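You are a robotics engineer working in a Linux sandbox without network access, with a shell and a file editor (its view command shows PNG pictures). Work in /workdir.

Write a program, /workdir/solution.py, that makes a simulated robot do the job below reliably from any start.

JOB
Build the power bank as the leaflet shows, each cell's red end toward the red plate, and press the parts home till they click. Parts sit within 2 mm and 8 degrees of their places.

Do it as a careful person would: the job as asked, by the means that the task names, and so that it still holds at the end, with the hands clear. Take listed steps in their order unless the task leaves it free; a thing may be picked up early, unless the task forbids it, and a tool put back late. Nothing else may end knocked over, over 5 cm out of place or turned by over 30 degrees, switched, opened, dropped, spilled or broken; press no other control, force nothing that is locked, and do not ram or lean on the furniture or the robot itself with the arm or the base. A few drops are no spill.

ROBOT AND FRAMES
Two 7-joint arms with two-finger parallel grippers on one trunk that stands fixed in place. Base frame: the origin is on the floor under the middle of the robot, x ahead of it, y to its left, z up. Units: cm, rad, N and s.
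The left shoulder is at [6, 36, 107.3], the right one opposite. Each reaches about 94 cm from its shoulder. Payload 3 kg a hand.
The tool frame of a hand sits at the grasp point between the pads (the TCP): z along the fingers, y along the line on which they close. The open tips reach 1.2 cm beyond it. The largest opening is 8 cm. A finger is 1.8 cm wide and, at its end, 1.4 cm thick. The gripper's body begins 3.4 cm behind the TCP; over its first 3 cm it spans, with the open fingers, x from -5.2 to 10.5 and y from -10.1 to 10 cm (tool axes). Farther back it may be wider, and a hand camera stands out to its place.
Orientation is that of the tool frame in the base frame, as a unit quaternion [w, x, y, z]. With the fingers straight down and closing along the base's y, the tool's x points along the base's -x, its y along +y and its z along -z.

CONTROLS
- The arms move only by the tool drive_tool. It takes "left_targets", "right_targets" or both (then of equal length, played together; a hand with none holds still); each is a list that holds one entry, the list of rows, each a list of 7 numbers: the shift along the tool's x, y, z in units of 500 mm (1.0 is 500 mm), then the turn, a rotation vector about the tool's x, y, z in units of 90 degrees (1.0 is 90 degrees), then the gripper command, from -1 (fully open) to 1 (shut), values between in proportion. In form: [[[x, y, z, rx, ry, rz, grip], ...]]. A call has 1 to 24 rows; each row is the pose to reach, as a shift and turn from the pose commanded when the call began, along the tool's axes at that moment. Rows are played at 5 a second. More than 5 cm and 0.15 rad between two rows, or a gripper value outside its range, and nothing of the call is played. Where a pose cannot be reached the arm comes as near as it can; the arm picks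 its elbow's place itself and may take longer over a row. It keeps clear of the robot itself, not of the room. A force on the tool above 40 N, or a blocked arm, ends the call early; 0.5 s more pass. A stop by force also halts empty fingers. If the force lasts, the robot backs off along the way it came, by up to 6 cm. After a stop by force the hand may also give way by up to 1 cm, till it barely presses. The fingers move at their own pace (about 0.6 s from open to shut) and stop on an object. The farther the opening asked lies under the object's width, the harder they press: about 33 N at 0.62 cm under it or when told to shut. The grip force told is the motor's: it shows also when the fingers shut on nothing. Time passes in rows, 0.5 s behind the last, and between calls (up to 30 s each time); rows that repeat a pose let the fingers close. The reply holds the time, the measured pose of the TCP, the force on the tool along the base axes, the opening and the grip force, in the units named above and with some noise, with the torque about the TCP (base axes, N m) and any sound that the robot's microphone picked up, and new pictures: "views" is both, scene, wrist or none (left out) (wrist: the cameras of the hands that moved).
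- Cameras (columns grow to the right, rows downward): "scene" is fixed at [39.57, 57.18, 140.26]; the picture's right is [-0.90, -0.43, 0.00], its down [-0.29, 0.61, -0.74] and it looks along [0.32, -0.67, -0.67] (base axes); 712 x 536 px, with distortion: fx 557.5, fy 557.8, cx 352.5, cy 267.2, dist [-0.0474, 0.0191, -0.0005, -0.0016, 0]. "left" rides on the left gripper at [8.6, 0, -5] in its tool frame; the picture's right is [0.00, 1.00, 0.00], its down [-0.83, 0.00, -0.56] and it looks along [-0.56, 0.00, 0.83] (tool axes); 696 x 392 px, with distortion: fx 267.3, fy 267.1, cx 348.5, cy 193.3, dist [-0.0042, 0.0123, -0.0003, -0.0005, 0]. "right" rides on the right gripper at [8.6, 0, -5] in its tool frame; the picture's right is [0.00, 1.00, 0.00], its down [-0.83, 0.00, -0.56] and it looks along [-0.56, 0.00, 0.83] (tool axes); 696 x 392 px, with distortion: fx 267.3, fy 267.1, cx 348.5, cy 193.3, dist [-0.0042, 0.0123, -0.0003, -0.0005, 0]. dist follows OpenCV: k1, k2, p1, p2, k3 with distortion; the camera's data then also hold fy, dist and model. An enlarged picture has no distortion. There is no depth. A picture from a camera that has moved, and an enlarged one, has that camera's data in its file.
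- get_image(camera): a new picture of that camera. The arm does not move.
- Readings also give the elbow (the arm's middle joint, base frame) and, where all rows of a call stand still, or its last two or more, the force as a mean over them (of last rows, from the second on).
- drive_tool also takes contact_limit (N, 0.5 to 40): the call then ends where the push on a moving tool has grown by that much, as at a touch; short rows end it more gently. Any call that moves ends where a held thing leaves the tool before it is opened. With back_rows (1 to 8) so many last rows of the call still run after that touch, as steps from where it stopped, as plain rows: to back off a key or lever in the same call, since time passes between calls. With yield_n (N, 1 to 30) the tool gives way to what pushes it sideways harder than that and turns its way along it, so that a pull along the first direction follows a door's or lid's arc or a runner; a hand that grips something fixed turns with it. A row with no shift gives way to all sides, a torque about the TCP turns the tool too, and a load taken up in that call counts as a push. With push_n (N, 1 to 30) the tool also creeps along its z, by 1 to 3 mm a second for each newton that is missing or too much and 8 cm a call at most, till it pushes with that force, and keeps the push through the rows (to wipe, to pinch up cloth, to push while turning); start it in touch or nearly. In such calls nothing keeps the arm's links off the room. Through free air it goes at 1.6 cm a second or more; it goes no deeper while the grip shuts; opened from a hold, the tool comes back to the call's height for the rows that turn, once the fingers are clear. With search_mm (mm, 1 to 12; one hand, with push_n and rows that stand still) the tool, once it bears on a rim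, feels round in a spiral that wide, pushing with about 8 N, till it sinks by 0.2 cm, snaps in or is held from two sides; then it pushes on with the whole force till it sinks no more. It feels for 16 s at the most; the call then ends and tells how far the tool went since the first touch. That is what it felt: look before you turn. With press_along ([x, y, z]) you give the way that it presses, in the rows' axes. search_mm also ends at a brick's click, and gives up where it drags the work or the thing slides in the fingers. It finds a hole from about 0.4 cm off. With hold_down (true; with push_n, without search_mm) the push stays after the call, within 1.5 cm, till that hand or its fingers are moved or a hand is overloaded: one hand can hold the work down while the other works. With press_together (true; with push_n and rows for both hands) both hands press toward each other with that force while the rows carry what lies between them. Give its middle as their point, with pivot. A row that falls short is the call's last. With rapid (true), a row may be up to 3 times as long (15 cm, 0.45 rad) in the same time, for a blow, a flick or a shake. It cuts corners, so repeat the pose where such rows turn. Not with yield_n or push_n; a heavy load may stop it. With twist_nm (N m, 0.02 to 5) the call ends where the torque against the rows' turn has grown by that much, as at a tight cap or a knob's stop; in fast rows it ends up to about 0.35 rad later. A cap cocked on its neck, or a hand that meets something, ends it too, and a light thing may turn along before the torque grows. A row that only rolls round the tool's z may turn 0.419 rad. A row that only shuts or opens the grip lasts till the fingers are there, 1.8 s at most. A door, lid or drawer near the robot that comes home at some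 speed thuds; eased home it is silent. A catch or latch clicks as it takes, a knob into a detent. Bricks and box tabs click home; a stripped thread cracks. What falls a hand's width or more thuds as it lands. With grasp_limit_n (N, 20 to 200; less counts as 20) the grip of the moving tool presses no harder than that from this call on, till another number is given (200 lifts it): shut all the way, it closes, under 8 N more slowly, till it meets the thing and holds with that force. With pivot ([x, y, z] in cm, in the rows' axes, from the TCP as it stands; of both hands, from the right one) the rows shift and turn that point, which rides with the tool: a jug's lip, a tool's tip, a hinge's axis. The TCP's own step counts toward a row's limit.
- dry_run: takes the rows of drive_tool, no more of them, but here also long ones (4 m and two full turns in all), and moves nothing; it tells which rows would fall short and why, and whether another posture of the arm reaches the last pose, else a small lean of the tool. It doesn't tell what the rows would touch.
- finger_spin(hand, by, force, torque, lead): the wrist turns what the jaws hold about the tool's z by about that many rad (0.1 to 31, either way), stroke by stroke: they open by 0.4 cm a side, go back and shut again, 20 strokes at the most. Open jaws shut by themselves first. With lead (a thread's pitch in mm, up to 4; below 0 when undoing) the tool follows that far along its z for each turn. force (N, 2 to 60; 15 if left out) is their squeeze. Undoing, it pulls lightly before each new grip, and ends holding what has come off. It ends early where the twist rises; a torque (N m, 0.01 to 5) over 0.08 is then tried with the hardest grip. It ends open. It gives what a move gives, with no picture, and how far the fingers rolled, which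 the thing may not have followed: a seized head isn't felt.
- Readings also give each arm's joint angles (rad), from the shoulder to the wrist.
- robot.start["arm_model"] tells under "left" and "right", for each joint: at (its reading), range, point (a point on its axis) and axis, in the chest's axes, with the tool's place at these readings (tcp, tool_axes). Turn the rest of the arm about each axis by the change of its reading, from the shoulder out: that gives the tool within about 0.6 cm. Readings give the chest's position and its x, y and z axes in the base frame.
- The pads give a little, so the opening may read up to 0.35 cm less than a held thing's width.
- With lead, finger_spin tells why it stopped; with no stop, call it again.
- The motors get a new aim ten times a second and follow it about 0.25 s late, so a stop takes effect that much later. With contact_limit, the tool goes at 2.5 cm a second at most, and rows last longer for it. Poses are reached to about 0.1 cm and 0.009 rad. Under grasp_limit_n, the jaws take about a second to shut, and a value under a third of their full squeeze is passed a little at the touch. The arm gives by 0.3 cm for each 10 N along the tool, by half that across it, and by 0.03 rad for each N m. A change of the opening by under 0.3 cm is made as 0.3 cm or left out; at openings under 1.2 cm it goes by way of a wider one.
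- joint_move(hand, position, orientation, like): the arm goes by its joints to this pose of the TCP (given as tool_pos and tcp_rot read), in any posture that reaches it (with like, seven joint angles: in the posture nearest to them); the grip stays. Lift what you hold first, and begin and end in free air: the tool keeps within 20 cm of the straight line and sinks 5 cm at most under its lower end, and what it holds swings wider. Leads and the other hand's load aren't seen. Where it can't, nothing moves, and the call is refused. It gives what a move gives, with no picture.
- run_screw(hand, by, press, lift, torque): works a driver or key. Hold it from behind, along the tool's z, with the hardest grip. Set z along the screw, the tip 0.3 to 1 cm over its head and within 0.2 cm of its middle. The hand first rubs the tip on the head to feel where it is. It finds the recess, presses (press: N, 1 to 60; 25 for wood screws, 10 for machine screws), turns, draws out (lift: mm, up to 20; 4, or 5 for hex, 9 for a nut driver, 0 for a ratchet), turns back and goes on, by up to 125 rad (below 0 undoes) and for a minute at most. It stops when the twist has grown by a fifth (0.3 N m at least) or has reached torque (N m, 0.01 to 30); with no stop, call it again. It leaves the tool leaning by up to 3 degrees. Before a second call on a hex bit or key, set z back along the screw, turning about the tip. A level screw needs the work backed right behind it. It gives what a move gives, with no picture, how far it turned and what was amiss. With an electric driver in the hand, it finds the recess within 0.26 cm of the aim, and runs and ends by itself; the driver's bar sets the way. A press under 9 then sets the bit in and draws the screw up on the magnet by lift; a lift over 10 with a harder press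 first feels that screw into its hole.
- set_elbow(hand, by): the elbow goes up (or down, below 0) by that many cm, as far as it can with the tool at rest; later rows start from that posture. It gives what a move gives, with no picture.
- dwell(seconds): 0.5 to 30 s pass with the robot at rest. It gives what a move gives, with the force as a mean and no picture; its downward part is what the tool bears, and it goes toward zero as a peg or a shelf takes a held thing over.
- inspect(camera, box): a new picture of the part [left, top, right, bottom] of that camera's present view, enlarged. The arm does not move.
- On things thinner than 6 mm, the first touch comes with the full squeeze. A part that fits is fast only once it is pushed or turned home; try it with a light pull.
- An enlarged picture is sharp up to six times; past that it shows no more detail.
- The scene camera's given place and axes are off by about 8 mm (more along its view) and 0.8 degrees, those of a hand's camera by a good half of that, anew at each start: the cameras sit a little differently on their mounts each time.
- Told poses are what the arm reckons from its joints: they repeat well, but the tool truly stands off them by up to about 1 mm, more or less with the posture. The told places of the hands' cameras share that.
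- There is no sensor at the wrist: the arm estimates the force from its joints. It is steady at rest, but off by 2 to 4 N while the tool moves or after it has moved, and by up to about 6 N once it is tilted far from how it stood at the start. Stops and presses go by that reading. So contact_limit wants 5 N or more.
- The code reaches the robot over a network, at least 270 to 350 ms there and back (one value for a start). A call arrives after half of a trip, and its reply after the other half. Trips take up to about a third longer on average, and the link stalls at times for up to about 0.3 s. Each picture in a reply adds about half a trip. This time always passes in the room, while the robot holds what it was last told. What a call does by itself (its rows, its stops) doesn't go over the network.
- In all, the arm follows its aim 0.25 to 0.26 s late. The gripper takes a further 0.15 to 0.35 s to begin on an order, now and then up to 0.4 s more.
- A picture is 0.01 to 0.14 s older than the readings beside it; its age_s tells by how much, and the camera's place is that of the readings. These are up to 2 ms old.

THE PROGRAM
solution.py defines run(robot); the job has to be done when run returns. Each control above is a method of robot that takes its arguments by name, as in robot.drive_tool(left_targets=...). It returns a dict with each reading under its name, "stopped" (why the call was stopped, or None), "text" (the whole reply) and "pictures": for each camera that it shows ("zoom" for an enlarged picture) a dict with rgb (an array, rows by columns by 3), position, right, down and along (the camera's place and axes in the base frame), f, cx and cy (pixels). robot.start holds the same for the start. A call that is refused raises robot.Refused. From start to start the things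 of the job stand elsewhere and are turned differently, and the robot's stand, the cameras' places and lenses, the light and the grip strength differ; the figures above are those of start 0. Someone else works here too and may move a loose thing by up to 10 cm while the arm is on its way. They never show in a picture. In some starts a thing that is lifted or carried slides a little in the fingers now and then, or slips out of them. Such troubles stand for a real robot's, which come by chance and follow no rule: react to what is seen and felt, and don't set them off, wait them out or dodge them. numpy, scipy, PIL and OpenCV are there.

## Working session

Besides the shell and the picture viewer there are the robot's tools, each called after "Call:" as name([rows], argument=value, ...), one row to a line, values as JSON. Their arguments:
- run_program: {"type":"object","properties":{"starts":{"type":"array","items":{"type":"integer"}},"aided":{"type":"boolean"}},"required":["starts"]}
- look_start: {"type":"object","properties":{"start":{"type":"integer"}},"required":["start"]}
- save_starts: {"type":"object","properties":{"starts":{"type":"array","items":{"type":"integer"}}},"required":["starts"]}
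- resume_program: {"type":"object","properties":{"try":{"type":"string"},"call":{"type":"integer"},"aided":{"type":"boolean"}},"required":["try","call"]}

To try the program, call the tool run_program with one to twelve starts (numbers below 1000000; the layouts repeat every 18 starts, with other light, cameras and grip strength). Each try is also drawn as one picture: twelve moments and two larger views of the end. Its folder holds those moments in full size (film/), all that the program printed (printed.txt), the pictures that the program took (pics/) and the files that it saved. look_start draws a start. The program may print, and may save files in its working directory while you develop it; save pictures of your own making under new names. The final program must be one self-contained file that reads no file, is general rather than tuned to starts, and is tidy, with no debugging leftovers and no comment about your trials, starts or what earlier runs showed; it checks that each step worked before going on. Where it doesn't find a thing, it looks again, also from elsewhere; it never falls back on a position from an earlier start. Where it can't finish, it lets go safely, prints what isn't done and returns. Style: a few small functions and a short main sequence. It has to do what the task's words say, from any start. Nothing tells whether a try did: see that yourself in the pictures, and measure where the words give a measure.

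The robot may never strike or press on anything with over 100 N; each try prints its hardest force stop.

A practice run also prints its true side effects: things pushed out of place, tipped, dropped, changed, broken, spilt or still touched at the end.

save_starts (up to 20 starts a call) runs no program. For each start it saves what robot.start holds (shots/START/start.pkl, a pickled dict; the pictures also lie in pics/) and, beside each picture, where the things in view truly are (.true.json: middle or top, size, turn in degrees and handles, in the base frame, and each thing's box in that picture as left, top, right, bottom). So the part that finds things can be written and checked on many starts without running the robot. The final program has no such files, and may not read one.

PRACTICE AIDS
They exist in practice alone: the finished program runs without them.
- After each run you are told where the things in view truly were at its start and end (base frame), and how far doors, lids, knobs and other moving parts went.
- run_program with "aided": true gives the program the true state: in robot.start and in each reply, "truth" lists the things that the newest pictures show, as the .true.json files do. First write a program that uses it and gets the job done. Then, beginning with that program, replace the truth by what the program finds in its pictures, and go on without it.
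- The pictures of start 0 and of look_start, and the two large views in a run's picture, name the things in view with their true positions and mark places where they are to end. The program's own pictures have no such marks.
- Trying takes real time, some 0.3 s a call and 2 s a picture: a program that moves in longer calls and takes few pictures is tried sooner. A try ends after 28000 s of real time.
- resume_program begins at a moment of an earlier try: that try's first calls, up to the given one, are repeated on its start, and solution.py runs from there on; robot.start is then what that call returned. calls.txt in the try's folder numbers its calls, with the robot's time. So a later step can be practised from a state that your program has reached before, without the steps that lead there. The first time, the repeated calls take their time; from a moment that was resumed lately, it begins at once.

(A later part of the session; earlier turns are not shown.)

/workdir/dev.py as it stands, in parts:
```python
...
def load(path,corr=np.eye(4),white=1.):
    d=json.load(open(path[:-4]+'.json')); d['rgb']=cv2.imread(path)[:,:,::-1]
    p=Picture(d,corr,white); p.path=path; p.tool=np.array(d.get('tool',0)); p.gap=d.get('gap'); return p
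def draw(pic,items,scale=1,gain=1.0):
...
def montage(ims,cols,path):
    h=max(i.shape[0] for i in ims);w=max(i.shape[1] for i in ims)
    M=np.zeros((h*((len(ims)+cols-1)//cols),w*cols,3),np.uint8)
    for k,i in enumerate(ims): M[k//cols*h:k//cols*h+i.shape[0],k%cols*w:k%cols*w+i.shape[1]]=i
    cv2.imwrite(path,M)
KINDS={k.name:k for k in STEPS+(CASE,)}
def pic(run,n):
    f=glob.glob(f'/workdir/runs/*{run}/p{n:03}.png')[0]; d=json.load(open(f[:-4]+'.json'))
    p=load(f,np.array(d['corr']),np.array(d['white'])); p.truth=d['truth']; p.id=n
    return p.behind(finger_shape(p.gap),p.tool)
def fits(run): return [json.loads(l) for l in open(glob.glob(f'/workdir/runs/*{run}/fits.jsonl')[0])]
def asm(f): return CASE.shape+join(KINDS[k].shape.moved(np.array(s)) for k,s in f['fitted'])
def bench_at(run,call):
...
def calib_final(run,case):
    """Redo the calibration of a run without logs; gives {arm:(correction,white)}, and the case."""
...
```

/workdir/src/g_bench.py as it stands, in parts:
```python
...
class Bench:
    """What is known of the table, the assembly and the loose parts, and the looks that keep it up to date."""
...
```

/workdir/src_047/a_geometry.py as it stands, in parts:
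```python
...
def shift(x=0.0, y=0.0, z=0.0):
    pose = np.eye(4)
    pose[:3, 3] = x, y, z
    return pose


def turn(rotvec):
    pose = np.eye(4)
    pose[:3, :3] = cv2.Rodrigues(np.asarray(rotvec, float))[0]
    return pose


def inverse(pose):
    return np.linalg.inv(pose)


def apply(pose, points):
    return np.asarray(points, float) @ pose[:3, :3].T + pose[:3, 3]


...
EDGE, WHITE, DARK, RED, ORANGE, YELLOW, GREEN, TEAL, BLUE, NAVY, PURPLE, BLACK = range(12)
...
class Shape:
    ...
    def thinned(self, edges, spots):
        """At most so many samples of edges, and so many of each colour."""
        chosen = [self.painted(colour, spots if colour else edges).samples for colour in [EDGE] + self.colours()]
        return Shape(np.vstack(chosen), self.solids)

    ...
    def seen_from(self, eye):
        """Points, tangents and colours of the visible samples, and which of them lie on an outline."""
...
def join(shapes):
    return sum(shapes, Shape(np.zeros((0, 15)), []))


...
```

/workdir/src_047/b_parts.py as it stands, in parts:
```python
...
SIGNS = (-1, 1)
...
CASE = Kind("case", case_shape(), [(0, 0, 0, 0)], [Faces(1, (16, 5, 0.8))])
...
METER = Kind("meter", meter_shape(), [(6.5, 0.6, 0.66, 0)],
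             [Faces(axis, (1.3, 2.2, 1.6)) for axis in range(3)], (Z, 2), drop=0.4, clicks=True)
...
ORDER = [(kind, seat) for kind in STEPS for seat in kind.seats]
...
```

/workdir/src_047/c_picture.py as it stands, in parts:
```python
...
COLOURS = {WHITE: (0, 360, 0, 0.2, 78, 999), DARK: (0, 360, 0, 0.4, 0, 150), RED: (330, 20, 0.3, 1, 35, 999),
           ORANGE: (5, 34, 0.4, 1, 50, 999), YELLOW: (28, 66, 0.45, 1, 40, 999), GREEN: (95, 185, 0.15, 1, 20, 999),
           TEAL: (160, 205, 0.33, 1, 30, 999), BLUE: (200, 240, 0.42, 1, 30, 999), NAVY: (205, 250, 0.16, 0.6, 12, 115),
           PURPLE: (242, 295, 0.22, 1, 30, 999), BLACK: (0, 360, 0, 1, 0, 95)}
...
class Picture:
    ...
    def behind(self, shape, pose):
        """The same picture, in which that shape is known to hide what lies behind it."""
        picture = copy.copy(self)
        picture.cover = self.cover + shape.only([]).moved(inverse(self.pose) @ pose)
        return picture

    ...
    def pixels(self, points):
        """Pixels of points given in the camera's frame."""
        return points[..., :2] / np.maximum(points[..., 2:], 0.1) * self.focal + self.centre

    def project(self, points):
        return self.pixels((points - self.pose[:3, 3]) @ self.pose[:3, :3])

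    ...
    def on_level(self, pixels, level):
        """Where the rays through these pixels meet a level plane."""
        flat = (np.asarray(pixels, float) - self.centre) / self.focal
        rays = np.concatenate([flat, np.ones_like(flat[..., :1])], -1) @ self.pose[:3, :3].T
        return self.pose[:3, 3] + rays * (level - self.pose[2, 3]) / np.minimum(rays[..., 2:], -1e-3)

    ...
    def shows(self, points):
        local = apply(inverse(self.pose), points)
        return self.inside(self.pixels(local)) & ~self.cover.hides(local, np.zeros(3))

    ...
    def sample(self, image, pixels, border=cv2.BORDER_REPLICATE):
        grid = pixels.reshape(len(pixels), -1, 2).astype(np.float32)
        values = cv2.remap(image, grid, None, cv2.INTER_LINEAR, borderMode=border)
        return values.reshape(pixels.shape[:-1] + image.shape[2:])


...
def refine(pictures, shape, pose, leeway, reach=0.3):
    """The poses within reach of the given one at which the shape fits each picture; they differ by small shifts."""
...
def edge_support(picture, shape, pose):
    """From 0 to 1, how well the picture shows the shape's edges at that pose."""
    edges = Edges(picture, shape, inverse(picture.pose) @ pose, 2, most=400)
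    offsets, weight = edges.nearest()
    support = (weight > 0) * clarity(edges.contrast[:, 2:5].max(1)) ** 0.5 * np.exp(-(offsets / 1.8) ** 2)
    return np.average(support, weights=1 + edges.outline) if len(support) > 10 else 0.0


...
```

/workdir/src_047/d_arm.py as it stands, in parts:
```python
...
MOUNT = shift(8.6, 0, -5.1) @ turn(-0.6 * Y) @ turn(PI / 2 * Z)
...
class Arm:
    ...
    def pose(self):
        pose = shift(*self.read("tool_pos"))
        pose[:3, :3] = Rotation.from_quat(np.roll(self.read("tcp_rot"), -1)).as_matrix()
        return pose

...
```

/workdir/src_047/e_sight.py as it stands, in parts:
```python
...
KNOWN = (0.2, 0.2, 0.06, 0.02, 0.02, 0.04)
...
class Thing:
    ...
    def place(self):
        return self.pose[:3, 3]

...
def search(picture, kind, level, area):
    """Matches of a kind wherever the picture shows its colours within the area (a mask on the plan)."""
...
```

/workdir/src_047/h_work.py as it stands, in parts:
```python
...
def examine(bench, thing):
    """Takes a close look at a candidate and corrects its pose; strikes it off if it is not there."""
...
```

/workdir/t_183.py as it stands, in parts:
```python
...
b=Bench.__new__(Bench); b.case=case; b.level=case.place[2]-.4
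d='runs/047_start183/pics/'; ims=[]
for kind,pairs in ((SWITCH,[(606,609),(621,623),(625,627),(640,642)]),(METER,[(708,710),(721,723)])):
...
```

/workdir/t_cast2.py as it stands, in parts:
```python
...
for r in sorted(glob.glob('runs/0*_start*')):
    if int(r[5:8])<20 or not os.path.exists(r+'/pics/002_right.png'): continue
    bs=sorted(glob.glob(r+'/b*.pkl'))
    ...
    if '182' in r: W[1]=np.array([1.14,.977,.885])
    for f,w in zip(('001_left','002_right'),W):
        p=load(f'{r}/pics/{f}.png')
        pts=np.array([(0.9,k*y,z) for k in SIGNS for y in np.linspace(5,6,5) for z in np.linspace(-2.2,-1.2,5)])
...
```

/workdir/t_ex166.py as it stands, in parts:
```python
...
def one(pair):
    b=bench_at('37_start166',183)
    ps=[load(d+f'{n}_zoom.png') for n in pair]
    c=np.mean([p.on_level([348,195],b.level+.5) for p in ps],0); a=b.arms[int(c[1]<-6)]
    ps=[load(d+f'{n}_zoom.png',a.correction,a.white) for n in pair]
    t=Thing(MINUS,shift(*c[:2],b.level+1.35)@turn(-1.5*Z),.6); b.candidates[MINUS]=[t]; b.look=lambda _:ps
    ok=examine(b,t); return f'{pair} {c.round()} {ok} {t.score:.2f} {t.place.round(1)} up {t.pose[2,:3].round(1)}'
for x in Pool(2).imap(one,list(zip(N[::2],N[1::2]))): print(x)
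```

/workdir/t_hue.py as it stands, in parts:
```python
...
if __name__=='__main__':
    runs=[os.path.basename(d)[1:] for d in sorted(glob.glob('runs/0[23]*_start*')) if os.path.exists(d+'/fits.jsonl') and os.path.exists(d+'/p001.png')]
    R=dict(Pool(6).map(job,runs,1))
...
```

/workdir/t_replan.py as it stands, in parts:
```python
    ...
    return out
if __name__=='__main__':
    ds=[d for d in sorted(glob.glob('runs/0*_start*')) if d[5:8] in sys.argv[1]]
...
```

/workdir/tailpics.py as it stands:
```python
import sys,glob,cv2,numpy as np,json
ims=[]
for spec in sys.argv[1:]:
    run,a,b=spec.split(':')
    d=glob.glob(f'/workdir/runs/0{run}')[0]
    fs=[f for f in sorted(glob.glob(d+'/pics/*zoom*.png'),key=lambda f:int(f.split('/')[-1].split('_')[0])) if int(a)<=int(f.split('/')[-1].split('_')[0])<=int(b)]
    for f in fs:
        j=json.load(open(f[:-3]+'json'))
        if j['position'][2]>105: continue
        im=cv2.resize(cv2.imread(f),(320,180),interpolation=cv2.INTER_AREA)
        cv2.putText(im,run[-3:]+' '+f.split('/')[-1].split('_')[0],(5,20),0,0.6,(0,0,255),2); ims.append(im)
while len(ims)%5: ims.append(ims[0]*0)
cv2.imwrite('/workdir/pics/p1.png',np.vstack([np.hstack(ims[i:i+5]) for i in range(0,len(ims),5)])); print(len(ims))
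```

```bash
cd /workdir && cat > t_hue2.py <<'E'
from dev import *
import sys,pickle
from multiprocessing import Pool
def ftint(r,f):
    p=load(f'{r}/pics/{f}.png')
    pts=np.array([(0.9,k*y,z) for k in SIGNS for y in np.linspace(5,6,5) for z in np.linspace(-2.2,-1.2,5)])
    s=p.sample(p.rgb,p.pixels(apply(inverse(MOUNT),pts))); return np.median(s/s.mean(1,keepdims=True),0)
def job(r):
    run=os.path.basename(r)[1:]; out=[]
    F=fits(run); b=bench_at(run,int(sorted(glob.glob(r+'/b*.pkl'))[0].split('/b')[-1][:-4])); FT=[ftint(r,'001_left'),ftint(r,'002_right')]
    for f in F:
        if not f['tag'].startswith(('examine','seated','pick')) : continue
        k=KINDS[f['kind']]; T=np.array(f['pose'])
        for n in f['pics']:
            try: p=pic(run,n)
            except Exception: continue
            w=np.array(json.load(open(p.path[:-3]+'json'))['white']); a=int(np.argmin([abs(x.white-w).sum() for x in b.arms]))
            Tn=refine([p],k.shape,T,KNOWN,.15)[0]
            if f['tag']=='seated': p=p.behind(asm(f),np.array(f['case']))
            es=edge_support(p,k.shape,Tn)
            points,_,colours,_=k.shape.thinned(0,150).seen_from(apply(inverse(Tn),p.pose[:3,3]))
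            px,sh=p.project(apply(Tn,points)),p.shows(apply(Tn,points))
            rgb=cv2.GaussianBlur(p.rgb,(0,0),.9)*w.astype(np.float32)
            if sh.any(): out.append(dict(run=run,n=n,kind=k.name,tag=f['tag'][:4],score=f['score'],es=es,white=w,finger=FT[a],cols=colours[sh],rgb=p.sample(rgb,px[sh]),med=np.median(rgb.max(2))))
    return out
def safe(r):
    try: return job(r)
    except Exception as e: print(r,repr(e)); return []
if __name__=='__main__':
    runs={d.split('start')[1]:d for d in sorted(glob.glob('runs/0[2-9]*_start*')) if os.path.exists(d+'/fits.jsonl') and os.path.exists(d+'/p001.png')}
    R=sum(Pool(2).map(safe,list(runs.values()),1),[])
    pickle.dump(R,open('hues2.pkl','wb')); print(len(runs),len(R))
E
time python3 t_hue2.py; grep -h "press #" runs/0[34]*/log.txt | wc -l; sed -n 628,660p runs/047_start183/calls.txt | tr '\n' ';'
```

```text
50 5725
342
628 1529.4 s drive_tool;629 1532.3 s drive_tool;630 1534.6 s drive_tool;631 1536.7 s drive_tool;632 1540.8 s drive_tool;633 1541.3 s inspect;634 1544.6 s drive_tool;635 1547.4 s drive_tool;636 1547.8 s inspect;637 1551.8 s drive_tool;638 1553.7 s drive_tool;639 1555.6 s drive_tool;640 1557.8 s drive_tool;641 1559.7 s drive_tool;642 1561.6 s drive_tool;643 1563.5 s drive_tool;644 1565.6 s drive_tool;645 1567.5 s drive_tool;646 1570.4 s drive_tool;647 1570.8 s inspect;648 1575.3 s drive_tool;649 1575.7 s inspect;650 1581.9 s drive_tool;651 1584.5 s drive_tool;652 1587.1 s drive_tool;653 1589.0 s drive_tool;654 1590.8 s drive_tool;655 1592.8 s drive_tool;656 1594.7 s drive_tool;657 1596.2 s drive_tool;658 1598.1 s drive_tool;659 1600.9 s drive_tool;660 1601.4 s inspect;
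real	2m10.274s
user	3m52.459s
sys	0m5.308s
```

```bash
cd /workdir && cat > t_hue3.py <<'E'
from dev import *
import pickle,collections
R=pickle.load(open('hues2.pkl','rb'))
NAMES={globals()[n]:n for n in 'WHITE DARK RED ORANGE YELLOW GREEN TEAL BLUE NAVY PURPLE BLACK'.split()}
def hsv(rgb): return cv2.cvtColor(rgb.astype(np.float32)[None],cv2.COLOR_RGB2HSV)[0]
for kind in KINDS:
  for c in NAMES:
    rows={}
    for wn in ('none','white','finger','mix'):
      per=collections.defaultdict(list)
      for r in R:
        if r['kind']==kind and r['es']>.6 and r['tag']=='exam' and r['score']>.5 and (r['cols']==c).any():
            w=1 if wn=='none' else (r['white']+r['finger'])/2 if wn=='mix' else r[wn]
            v=hsv(r['rgb'][r['cols']==c]/w)
            if c==RED: v[:,0]=(v[:,0]+180)%360-180
            per[r['run']].append(np.median(v,0))
      if per: rows[wn]=np.array([np.median(v,0) for v in per.values()])
    if rows:
      print(kind,NAMES[c],COLOURS[c],len(rows['none']),'V',np.percentile(rows['white'][:,2],[0,50,100]).round())
      if c in (BLACK,): continue
      print('    ',' | '.join(f"{wn} "+(f"h {a[:,0].mean():.0f}±{a[:,0].std():.1f} [{a[:,0].min():.0f},{a[:,0].max():.0f}] " if c not in (WHITE,DARK) else '')+f"s [{a[:,1].min():.2f},{a[:,1].max():.2f}]" for wn,a in rows.items()))
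E
python3 t_hue3.py
```

```text
cradle DARK (0, 360, 0, 0.4, 0, 150) 50 V [42. 64. 92.]
     none s [0.02,0.20] | white s [0.07,0.14] | finger s [0.02,0.21] | mix s [0.03,0.17]
minus plate DARK (0, 360, 0, 0.4, 0, 150) 50 V [18. 30. 43.]
     none s [0.03,0.23] | white s [0.06,0.14] | finger s [0.03,0.20] | mix s [0.03,0.14]
plus plate RED (330, 20, 0.3, 1, 35, 999) 50 V [ 77. 117. 162.]
     none h 2±6.0 [-12,13] s [0.64,0.90] | white h 1±6.0 [-13,13] s [0.66,0.90] | finger h 1±6.0 [-11,14] s [0.65,0.90] | mix h 1±5.9 [-12,13] s [0.66,0.90]
cell RED (330, 20, 0.3, 1, 35, 999) 50 V [111. 153. 210.]
     none h 1±6.2 [-14,13] s [0.64,0.86] | white h 1±6.4 [-12,14] s [0.65,0.86] | finger h 1±6.2 [-13,13] s [0.65,0.85] | mix h 1±6.2 [-12,14] s [0.65,0.86]
cell PURPLE (242, 295, 0.22, 1, 30, 999) 50 V [ 98. 146. 185.]
     none h 265±5.4 [252,279] s [0.38,0.60] | white h 263±2.5 [256,268] s [0.47,0.59] | finger h 265±5.8 [256,280] s [0.41,0.63] | mix h 264±3.6 [257,272] s [0.44,0.61]
clamp YELLOW (28, 66, 0.45, 1, 40, 999) 48 V [142. 191. 245.]
     none h 41±3.5 [35,48] s [0.63,0.93] | white h 41±3.2 [36,47] s [0.61,0.93] | finger h 41±4.5 [33,50] s [0.63,0.94] | mix h 41±3.6 [35,48] s [0.62,0.94]
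board WHITE (0, 360, 0, 0.2, 78, 999) 48 V [108. 175. 221.]
     none s [0.02,0.15] | white s [0.01,0.05] | finger s [0.03,0.15] | mix s [0.02,0.08]
board DARK (0, 360, 0, 0.4, 0, 150) 48 V [32. 55. 71.]
     none s [0.02,0.16] | white s [0.06,0.11] | finger s [0.01,0.19] | mix s [0.02,0.14]
board GREEN (95, 185, 0.15, 1, 20, 999) 48 V [ 62.  97. 120.]
     none h 145±8.0 [127,161] s [0.31,0.55] | white h 150±6.5 [137,163] s [0.37,0.55] | finger h 147±8.6 [126,169] s [0.35,0.58] | mix h 148±7.0 [132,163] s [0.36,0.56]
switch DARK (0, 360, 0, 0.4, 0, 150) 48 V [26. 39. 59.]
     none s [0.06,0.29] | white s [0.07,0.31] | finger s [0.06,0.28] | mix s [0.08,0.30]
switch BLUE (200, 240, 0.42, 1, 30, 999) 48 V [ 61.  86. 131.]
     none h 215±5.3 [202,227] s [0.50,0.74] | white h 216±4.3 [206,225] s [0.52,0.74] | finger h 216±6.1 [203,229] s [0.53,0.74] | mix h 216±5.1 [205,227] s [0.52,0.74]
meter WHITE (0, 360, 0, 0.2, 78, 999) 48 V [ 82. 146. 199.]
     none s [0.02,0.21] | white s [0.01,0.07] | finger s [0.02,0.16] | mix s [0.02,0.10]
meter BLACK (0, 360, 0, 1, 0, 95) 48 V [31. 43. 62.]
lid TEAL (160, 205, 0.33, 1, 30, 999) 48 V [ 94. 128. 176.]
     none h 179±7.3 [163,192] s [0.43,0.69] | white h 184±6.1 [170,194] s [0.43,0.68] | finger h 182±8.1 [161,200] s [0.45,0.69] | mix h 183±6.4 [165,196] s [0.44,0.68]
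button ORANGE (5, 34, 0.4, 1, 50, 999) 47 V [145. 196. 245.]
     none h 24±4.5 [15,32] s [0.62,0.89] | white h 24±4.4 [15,31] s [0.61,0.88] | finger h 23±4.9 [13,33] s [0.61,0.89] | mix h 24±4.5 [14,31] s [0.61,0.88]
window NAVY (205, 250, 0.16, 0.6, 12, 115) 47 V [36. 56. 85.]
     none h 221±15.3 [177,253] s [0.06,0.30] | white h 224±4.0 [215,234] s [0.14,0.30] | finger h 226±17.4 [179,263] s [0.07,0.31] | mix h 225±7.9 [205,243] s [0.13,0.30]
```

```bash
cd /workdir && python3 tailpics.py 47_start183:761:1000; grep -h "press #" -B3 -A1 runs/0[34]*/log.txt | grep -v "feel\|^--" | cut -c1-150 | tail -30
```

```text
35
[672|577]   track case p[58] s=0.82 dw=[ 0.04 -0.04  0.  ] r=[ 0.  0. -0.] 
[744|645]   press #330 F=[8.6, 15.5, 20.6, 24.4, 1.3] moved [-0.12 -0.02  0.01]
[754|653]   track case p[65] s=0.81 dw=[-0.08  0.03  0.02] r=[ 0.  -0.   0.1] 
[837|724]   press #369 F=[8.5, 16.3, 20.3, 24.0, 2.2] moved [-0.06  0.07  0.01]
[847|732]   track case p[72] s=0.80 dw=[-0.04  0.04  0.02] r=[ 0. -0.  0.] 
[925|803]   press #406 F=[9.1, 15.4, 20.0, 22.9, 24.7, 2.3] moved [-0.02 -0.01 -0.02]
[935|811]   track case p[79] s=0.74 dw=[-0.03  0.01  0.04] r=[0.  0.  0.2] 
[1014|881]    REPLY 443 None {'heard': 'snap'} []
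[1015|884]   press #444 F=[9.2, 16.1, 20.5, 0.8] moved [-0.13  0.02 -0.05]
[1025|891]   track case p[88] s=0.78 dw=[-0.1   0.03 -0.01] r=[0.  0.  0.3] 
[1114|987]    REPLY 485 None {'heard': 'snap'} []
[1115|989]   press #486 F=[9.2, 14.9, 20.9, 0.3] moved [-0.04  0.07 -0.1 ]
[1125|997]   track case p[97] s=0.81 dw=[ 0.01  0.04 -0.01] r=[-0.  0. -0.] 
[1196|1060]   press #519 F=[9.2, 16.0, 20.2, 24.1, 0.7] moved [-0.05 -0.04  0.  ]
[1206|1068]   track case p[104] s=0.85 dw=[0.02 0.   0.  ] r=[ 0.  -0.   0.2] 
[1278|1138]    REPLY 551 None {'heard': 'snap'} []
[1280|1140]   press #552 F=[6.9, 15.3, 1.5] moved [-0.09 -0.07 -0.02]
[1290|1147]   track case p[113] s=0.78 dw=[ 0.06 -0.02 -0.02] r=[ 0.1  0.  -0.2] 
[1406|1256]    REPLY 602 None {'heard': 'snap'} []
[1407|1258]   press #603 F=[7.1, 14.6, 20.1, 0.8] moved [-0.07 -0.06 -0.07]
[1417|1267]   track case p[125] s=0.78 dw=[ 0.    0.02 -0.  ] r=[ 0.1  0.1 -0.1] 
[1494|1348]    REPLY 638 None {'heard': 'snap'} []
[1496|1350]   press #639 F=[5.7, 13.6, 17.7, -1.6] moved [-0.06 -0.02 -0.03]
[1506|1358]   track case p[134] s=0.78 dw=[ 0.08 -0.   -0.03] r=[-0. -0. -0.] 
[1590|1460]    REPLY 675 None {'heard': 'snap'} []
[1592|1462]   press #676 F=[5.5, 14.1, 21.0, -0.5] moved [-0.05 -0.01 -0.06]
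[1601|1469]   track case p[143] s=0.82 dw=[ 0.02 -0.05 -0.  ] r=[ 0.1 -0.   0. ] 
[1680|1556]    REPLY 710 stopped in row 9 (right hand): the force on the tool changed by as much as was a {'heard': 'snap'} []
[1693|1579]   press #717 F=[5.5, 13.3, 20.2, 28.7, 29.9, 31.8, 1.3] moved [ 0.03 -0.04  0.  ]
[1702|1588]   track case p[152] s=0.73 dw=[0.03 0.03 0.  ] r=[-0.  -0.   0.1] 
```

View /workdir/pics/p1.png

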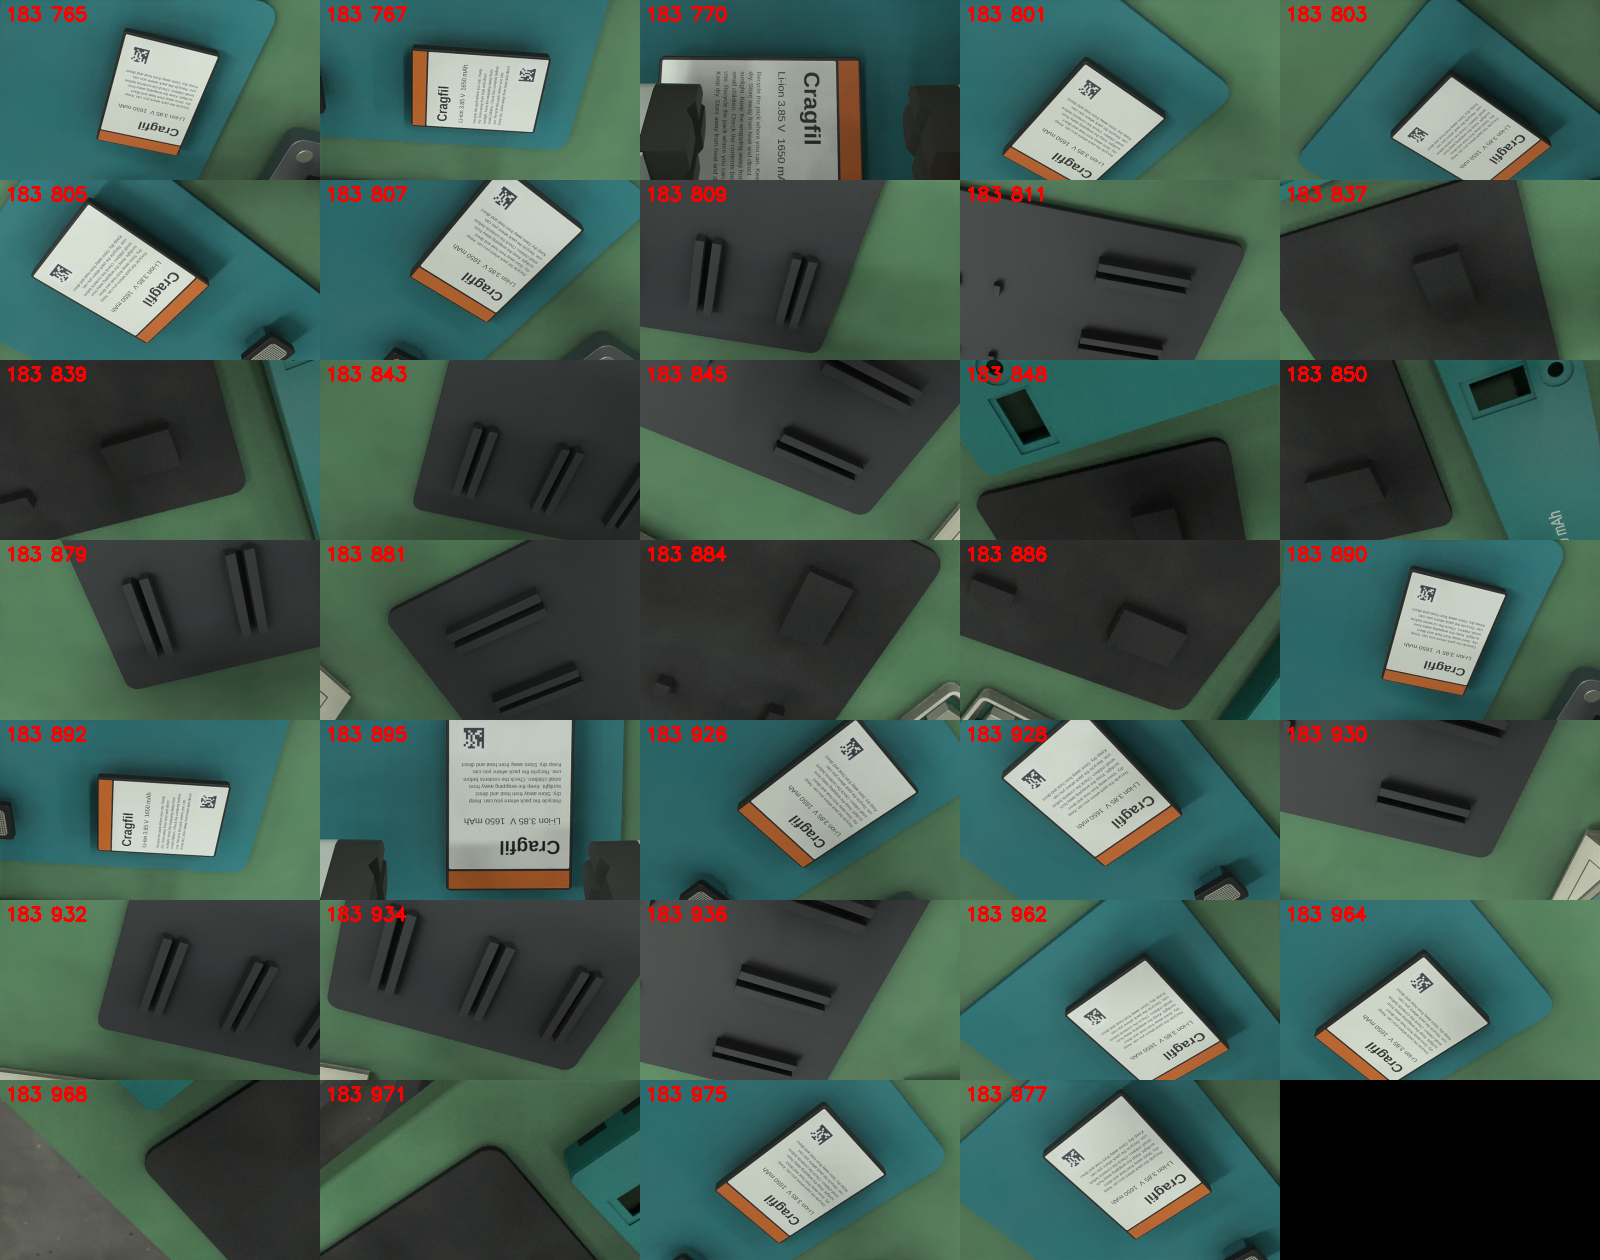

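```bash
cd /workdir && cat > t_exs.py <<'E'
from dev import *
import collections
S=collections.defaultdict(list); T=collections.defaultdict(list)
for d in sorted(glob.glob('runs/0*_start*')):
    if int(d[5:8])<28 or not os.path.exists(d+'/fits.jsonl'): continue
    for f in fits(d[6:]):
        if f['tag'].startswith('examine'): S[f['kind']].append((round(f['score'],2),d[6:8]+'/'+d[14:]+':'+str(f['pics'][0])))
        if f['tag']=='seated': T[f['kind']].append(round(f['score'],2))
for k,v in S.items():
    v.sort(); v=[x for x in v if x[0]>.4 or k=='window']; print(k,len(v),'med',v[len(v)//2][0],' '.join(f'{a}@{b}' for a,b in v[:7])); print('     seated',sorted(T[k])[:8],np.median(T[k]))
E
python3 t_exs.py; cat > t_183b.py <<'E'
from dev import *
import pickle
from multiprocessing import Pool
C,case=calib_final('47_start183',shift(55.4,.7,74.7)@turn(np.radians(-109)*Z))
d='runs/047_start183/pics/'
def one(pair):
    b=Bench.__new__(Bench); b.case=Thing(CASE,case.pose); b.level=case.place[2]-.4; b.tried=[]
    k=[x[0] for x in ORDER].index(METER); b.fitted=ORDER[:k]
    ps=[load(d+f'{n}_zoom.png',*C['left']) for n in pair]; b.look=lambda _:ps
    c=np.mean([p.on_level([348,195],b.level+1) for p in ps],0)
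    t=Thing(METER,shift(*c) if pair[0]>725 else b.case.pose@ORDER[k][1],.6); b.candidates={METER:[t]}
    ok=examine(b,t); print(pair,ok,f'{t.score:.2f} {t.place.round(1)} up {t.pose[2,:3].round(1)}')
    return [draw(p,[(METER.shape,t.pose)],1,1.3)[45:345,150:550] for p in ps]
montage(sum(Pool(2).map(one,[(721,723),(765,767),(801,803),(805,807),(890,892),(926,928),(962,964),(975,977)]),[]),4,'pics/p1.png')
E
python3 t_183b.py
```

```text
cradle 74 med 0.85 0.75@37/160:22 0.77@37/165:15 0.78@37/165:22 0.79@29/137:22 0.79@30/144:22 0.8@28/134:15 0.8@29/143:25
     seated [0.77, 0.77, 0.79, 0.8, 0.8, 0.81, 0.81, 0.81] 0.84
minus plate 73 med 0.79 0.65@37/166:32 0.66@45/172:29 0.68@28/128:29 0.68@28/128:36 0.68@29/143:32 0.68@37/166:39 0.7@28/135:29
     seated [0.75, 0.75, 0.76, 0.76, 0.78, 0.78, 0.79, 0.79] 0.84
plus plate 43 med 0.8 0.41@28/130:96 0.42@28/130:77 0.43@28/130:56 0.43@28/130:94 0.45@28/130:83 0.46@28/130:66 0.6@28/132:43
     seated [0.79, 0.79, 0.8, 0.81, 0.81, 0.82, 0.82, 0.83] 0.84
cell 150 med 0.91 0.79@29/143:61 0.8@45/172:64 0.83@30/149:64 0.83@37/166:53 0.84@28/132:50 0.84@37/166:74 0.84@44/166:53
     seated [0.82, 0.83, 0.84, 0.85, 0.85, 0.85, 0.85, 0.85] 0.9
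clamp 97 med 0.86 0.78@37/160:118 0.8@37/160:111 0.8@37/160:122 0.8@37/160:85 0.81@37/160:103 0.81@37/160:107 0.81@37/167:185
     seated [0.78, 0.79, 0.79, 0.79, 0.79, 0.79, 0.79, 0.8] 0.87
board 33 med 0.75 0.69@29/143:104 0.69@37/160:141 0.7@29/138:96 0.72@29/141:102 0.72@37/167:210 0.72@45/173:96 0.72@45/174:96
     seated [0.65, 0.69, 0.7, 0.71, 0.72, 0.72, 0.72, 0.73] 0.75
switch 85 med 0.86 0.7@28/134:117 0.7@45/170:22 0.71@28/134:113 0.72@28/134:22 0.72@45/175:15 0.73@29/140:15 0.74@30/151:103
     seated [0.66, 0.67, 0.68, 0.69, 0.7, 0.71, 0.71, 0.71] 0.81
meter 75 med 0.83 0.63@30/147:121 0.74@37/167:247 0.75@45/170:125 0.76@30/151:115 0.76@37/165:128 0.76@45/172:118 0.76@45/172:121
     seated [0.54, 0.55, 0.56, 0.56, 0.57, 0.57, 0.58, 0.6] 0.725
lid 37 med 0.84 0.43@37/160:188 0.45@37/160:230 0.5@37/160:175 0.62@37/160:181 0.67@29/139:134 0.7@29/140:127 0.74@30/150:130
     seated [0.7, 0.73, 0.77, 0.78, 0.79, 0.81, 0.81, 0.82] 0.87
button 47 med 0.9 0.71@30/151:139 0.81@32/146:136 0.81@34/146:150 0.82@28/134:147 0.83@29/141:142 0.85@29/138:136 0.85@30/146:147
     seated [0.46, 0.46, 0.59, 0.6, 0.87, 0.87, 0.88, 0.88] 0.945
window 99 med 0.74 0.07@30/150:155 0.43@33/146:203 0.52@29/143:150 0.55@33/146:172 0.56@29/130:275 0.58@33/146:215 0.62@29/139:159
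     seated [0.35, 0.35, 0.35, 0.36, 0.37, 0.38, 0.39, 0.41] 0.645
right 0.7742137945093612 [55.382  0.581 74.751] [1.023 1.047 0.929] 153.68604
left 0.764813465814338 [55.334  0.841 74.742] [1.016 1.041 0.943] 190.93945
(721, 723) False 0.53 [53.8 -5.6 75.7] up [ 0. -0.  1.]
(801, 803) True 0.55 [67.8 55.1 75.6] up [-1. -0.  0.]
(890, 892) False 0.54 [70.2 55.5 75. ] up [-1. -0. -0.]
(962, 964) False 0.51 [69.1 54.3 76.3] up [-1.  0.  0.]
(765, 767) True 0.56 [69.3 53.9 76.6] up [0. 1. 0.]
(805, 807) False 0.53 [69.1 54.7 75.9] up [-1.  -0.1  0.1]
(926, 928) False 0.50 [69.8 55.2 75.4] up [-1.  -0.  -0.1]
(975, 977) False 0.52 [69.8 55.3 75.5] up [-1. -0. -0.]
```

View /workdir/pics/p1.png

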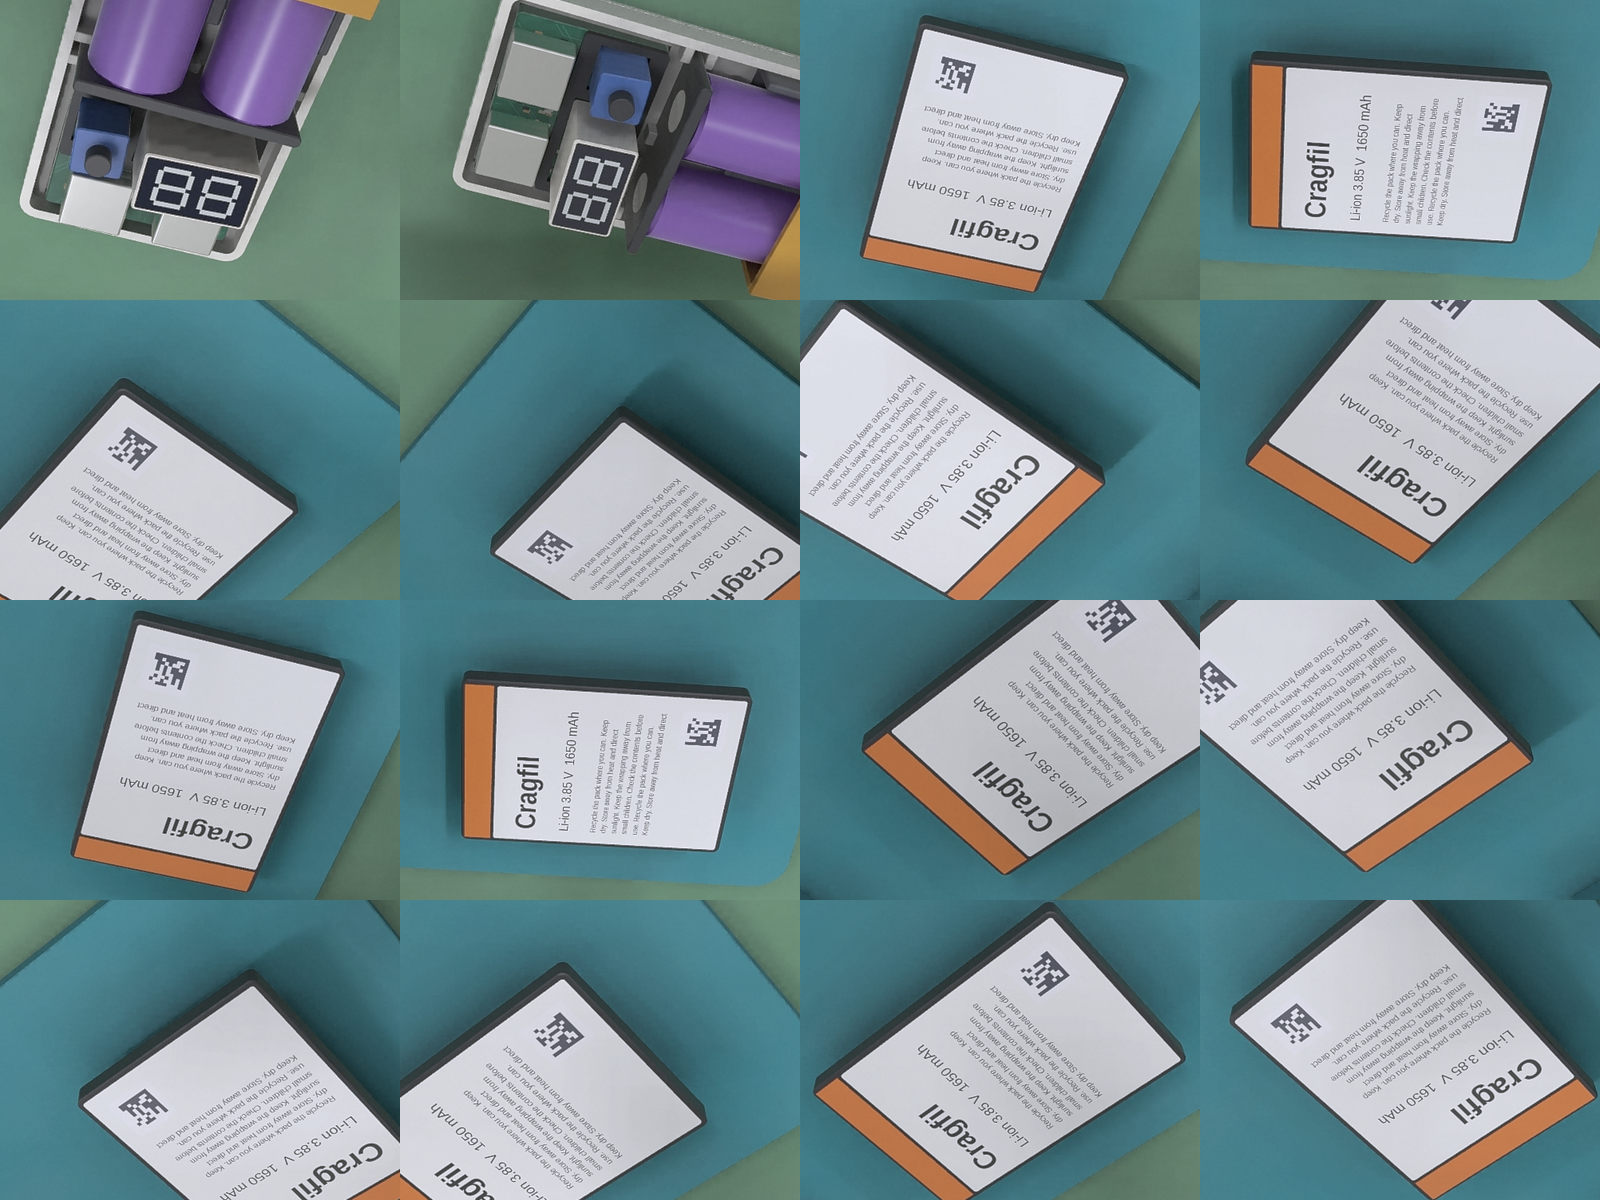

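```bash
cd /workdir && cat > t_cast3.py <<'E'
from dev import *
R=[];ims=[]
runs={d.split('start')[1]:d for d in sorted(glob.glob('runs/0[2-9]*_start*')) if os.path.exists(d+'/fits.jsonl') and os.path.exists(d+'/p001.png')}
for r in runs.values():
    b=bench_at(r[5:],int(sorted(glob.glob(r+'/b*.pkl'))[0].split('/b')[-1][:-4]))
    fs=[f for f in sorted(glob.glob(r+'/p0[01]?.json'))[:14] if abs(json.load(open(f))['gap']-2.5)<.3]
    for f,a,ov in zip(fs,b.arms[::-1],((3,4),(1,2))):
        p=load(f[:-4]+'png')
        pts=np.array([(0.9,k*(y-2.75),z) for k in SIGNS for y in np.linspace(5,5.8,5) for z in np.linspace(-1.8,-1.0,5)])
        px=p.project(apply(p.tool,pts)); s=p.sample(p.rgb,px); t=np.median(s/s.mean(1,keepdims=True),0); w=a.white
        o=np.vstack([cv2.GaussianBlur(load(f'{r}/p00{n}.png').rgb,(0,0),1.5)[::4,::4].reshape(-1,3) for n in ov]); o=o[o.min(1)>=np.percentile(o.min(1),99)]
        u=np.median(o/o.mean(1,keepdims=True),0)
        R.append((1-min(w)/max(w),1-min(w/t)/max(w/t),1-min(w/u)/max(w/u),*w/t,*w/u))
print(len(R)); print(np.percentile(R,[0,10,50,90,100],axis=0))
E
python3 t_cast3.py; python3 - <<'E'
import glob,re,collections
import numpy as np
F=collections.defaultdict(list); miss=[]
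for d in sorted(glob.glob('/workdir/runs/0*_start*/log.txt')):
    if int(d.split('/')[3][:3])<22: continue
    kind=None;snap=0;heard=0
    for l in open(d):
        if m:=re.search(r'PART (.*?) \d',l): kind=m[1];heard=0
        if 'snap' in l: snap=1;heard=1
        if 'feel' in l: snap=0
        if m:=re.search(r'press #(\d+) F=(\[.*?\])',l):
            f=eval(m[2])
            if snap: F[kind].append(max(f))
            elif kind in('clamp','switch','meter','lid','button','window') and not heard: miss.append((d.split('/')[3],kind,m[1],f))
for k,v in F.items(): print(k,len(v),np.percentile(v,[0,50,90,100]))
for x in miss: print(*x)
E
```

```text
100
[[0.006 0.014 0.001 1.002 0.933 0.96  0.987 0.958 0.954]
 [0.022 0.04  0.006 1.027 0.976 0.969 0.998 0.996 0.977]
 [0.068 0.06  0.015 1.04  0.982 0.981 1.004 1.002 0.993]
 [0.128 0.083 0.046 1.053 0.988 0.994 1.017 1.008 1.006]
 [0.192 0.129 0.073 1.071 0.994 1.018 1.034 1.028 1.019]]
clamp 85 [12.2  17.6  23.02 26.5 ]
switch 36 [ 4.   14.2  16.35 23.8 ]
meter 43 [12.5  19.2  25.86 33.6 ]
lid 42 [13.5  17.95 21.48 24.6 ]
button 46 [12.6  17.35 22.65 24.7 ]
window 35 [ 5.2  13.2  16.42 18.2 ]
024_start106 switch 760 [7.5, 16.7, 24.2, 29.7, 33.8, 3.3]
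024_start85 switch 544 [6.6, 14.7, 21.0, 27.9, 31.1, 0.8]
028_start132 switch 532 [7.7, 15.5, 23.4, 31.2, 1.4]
028_start134 switch 529 [7.6, 19.0, 27.5, 31.3, 0.1]
028_start134 switch 547 [8.7, 17.3, 27.9, 30.1, 34.5, 0.9]
030_start145 switch 599 [8.9, 17.4, 23.2, 30.2, 32.1, 1.9]
034_start146 window 800 [6.9, 15.4, 21.8, 28.7, 32.0, 0.9]
034_start146 window 866 [6.5, 15.0, 21.2, 28.0, 31.3, 0.2]
035_start146 window 769 [6.7, 15.2, 21.6, 30.3, 31.5, 0.1]
035_start146 window 805 [9.3, 15.9, 22.4, 29.4, 32.3, -0.1]
035_start146 window 867 [7.3, 16.0, 22.3, 29.0, 32.9, 2.6]
037_start167 switch 900 [10.0, 16.4, 23.7, 31.0, 1.1]
037_start167 switch 917 [7.7, 17.1, 23.7, 31.0, 1.6]
037_start167 switch 935 [7.5, 15.7, 23.1, 30.3, 32.2, 1.1]
```

```bash
cd /workdir && cat > t_cast4.py <<'E'
from dev import *
R=[]
def tint(rgb,q):
    o=cv2.blur(rgb,(5,5)).reshape(-1,3); o=o[o.min(1)>=np.percentile(o.min(1),q)]
    return np.median(o/o.mean(1,keepdims=True),0)
runs={d.split('start')[1]:d for d in sorted(glob.glob('runs/0[2-9]*_start*')) if os.path.exists(d+'/fits.jsonl') and os.path.exists(d+'/p001.png')}
for r in runs.values():
    b=bench_at(r[5:],int(sorted(glob.glob(r+'/b*.pkl'))[0].split('/b')[-1][:-4]))
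    for a,f,n in zip(b.arms,('001_left','002_right'),(1,3)):
        w=a.white; s=lambda u:1-min(w/u)/max(w/u); A=load(f'{r}/pics/{f}.png').rgb; B=load(f'{r}/p00{n}.png').rgb; C=load(f'{r}/p00{n+1}.png').rgb
        R.append((s(1),s(tint(A,99)),s(tint(A,97)),s(tint(B,99)),s(tint(B,99.7)),s(tint(B,99.9)),s(tint(C,99)),s(tint(C,99.7))))
print(len(R)); print(np.percentile(R,[0,10,50,90,98,100],axis=0))
for f in ('001_left','002_right'): print(tint(load(f'runs/047_start182/pics/{f}.png').rgb,99))
E
python3 t_cast4.py
```

```text
100
[[0.006 0.005 0.005 0.    0.    0.002 0.001 0.001]
 [0.022 0.024 0.023 0.002 0.002 0.004 0.006 0.009]
 [0.068 0.074 0.075 0.01  0.032 0.035 0.015 0.027]
 [0.128 0.126 0.125 0.237 0.078 0.08  0.054 0.069]
 [0.147 0.147 0.149 0.298 0.214 0.094 0.072 0.104]
 [0.192 0.152 0.152 0.312 0.25  0.15  0.086 0.113]]
[1.007 1.028 0.966]
[1.101 1.008 0.892]
```

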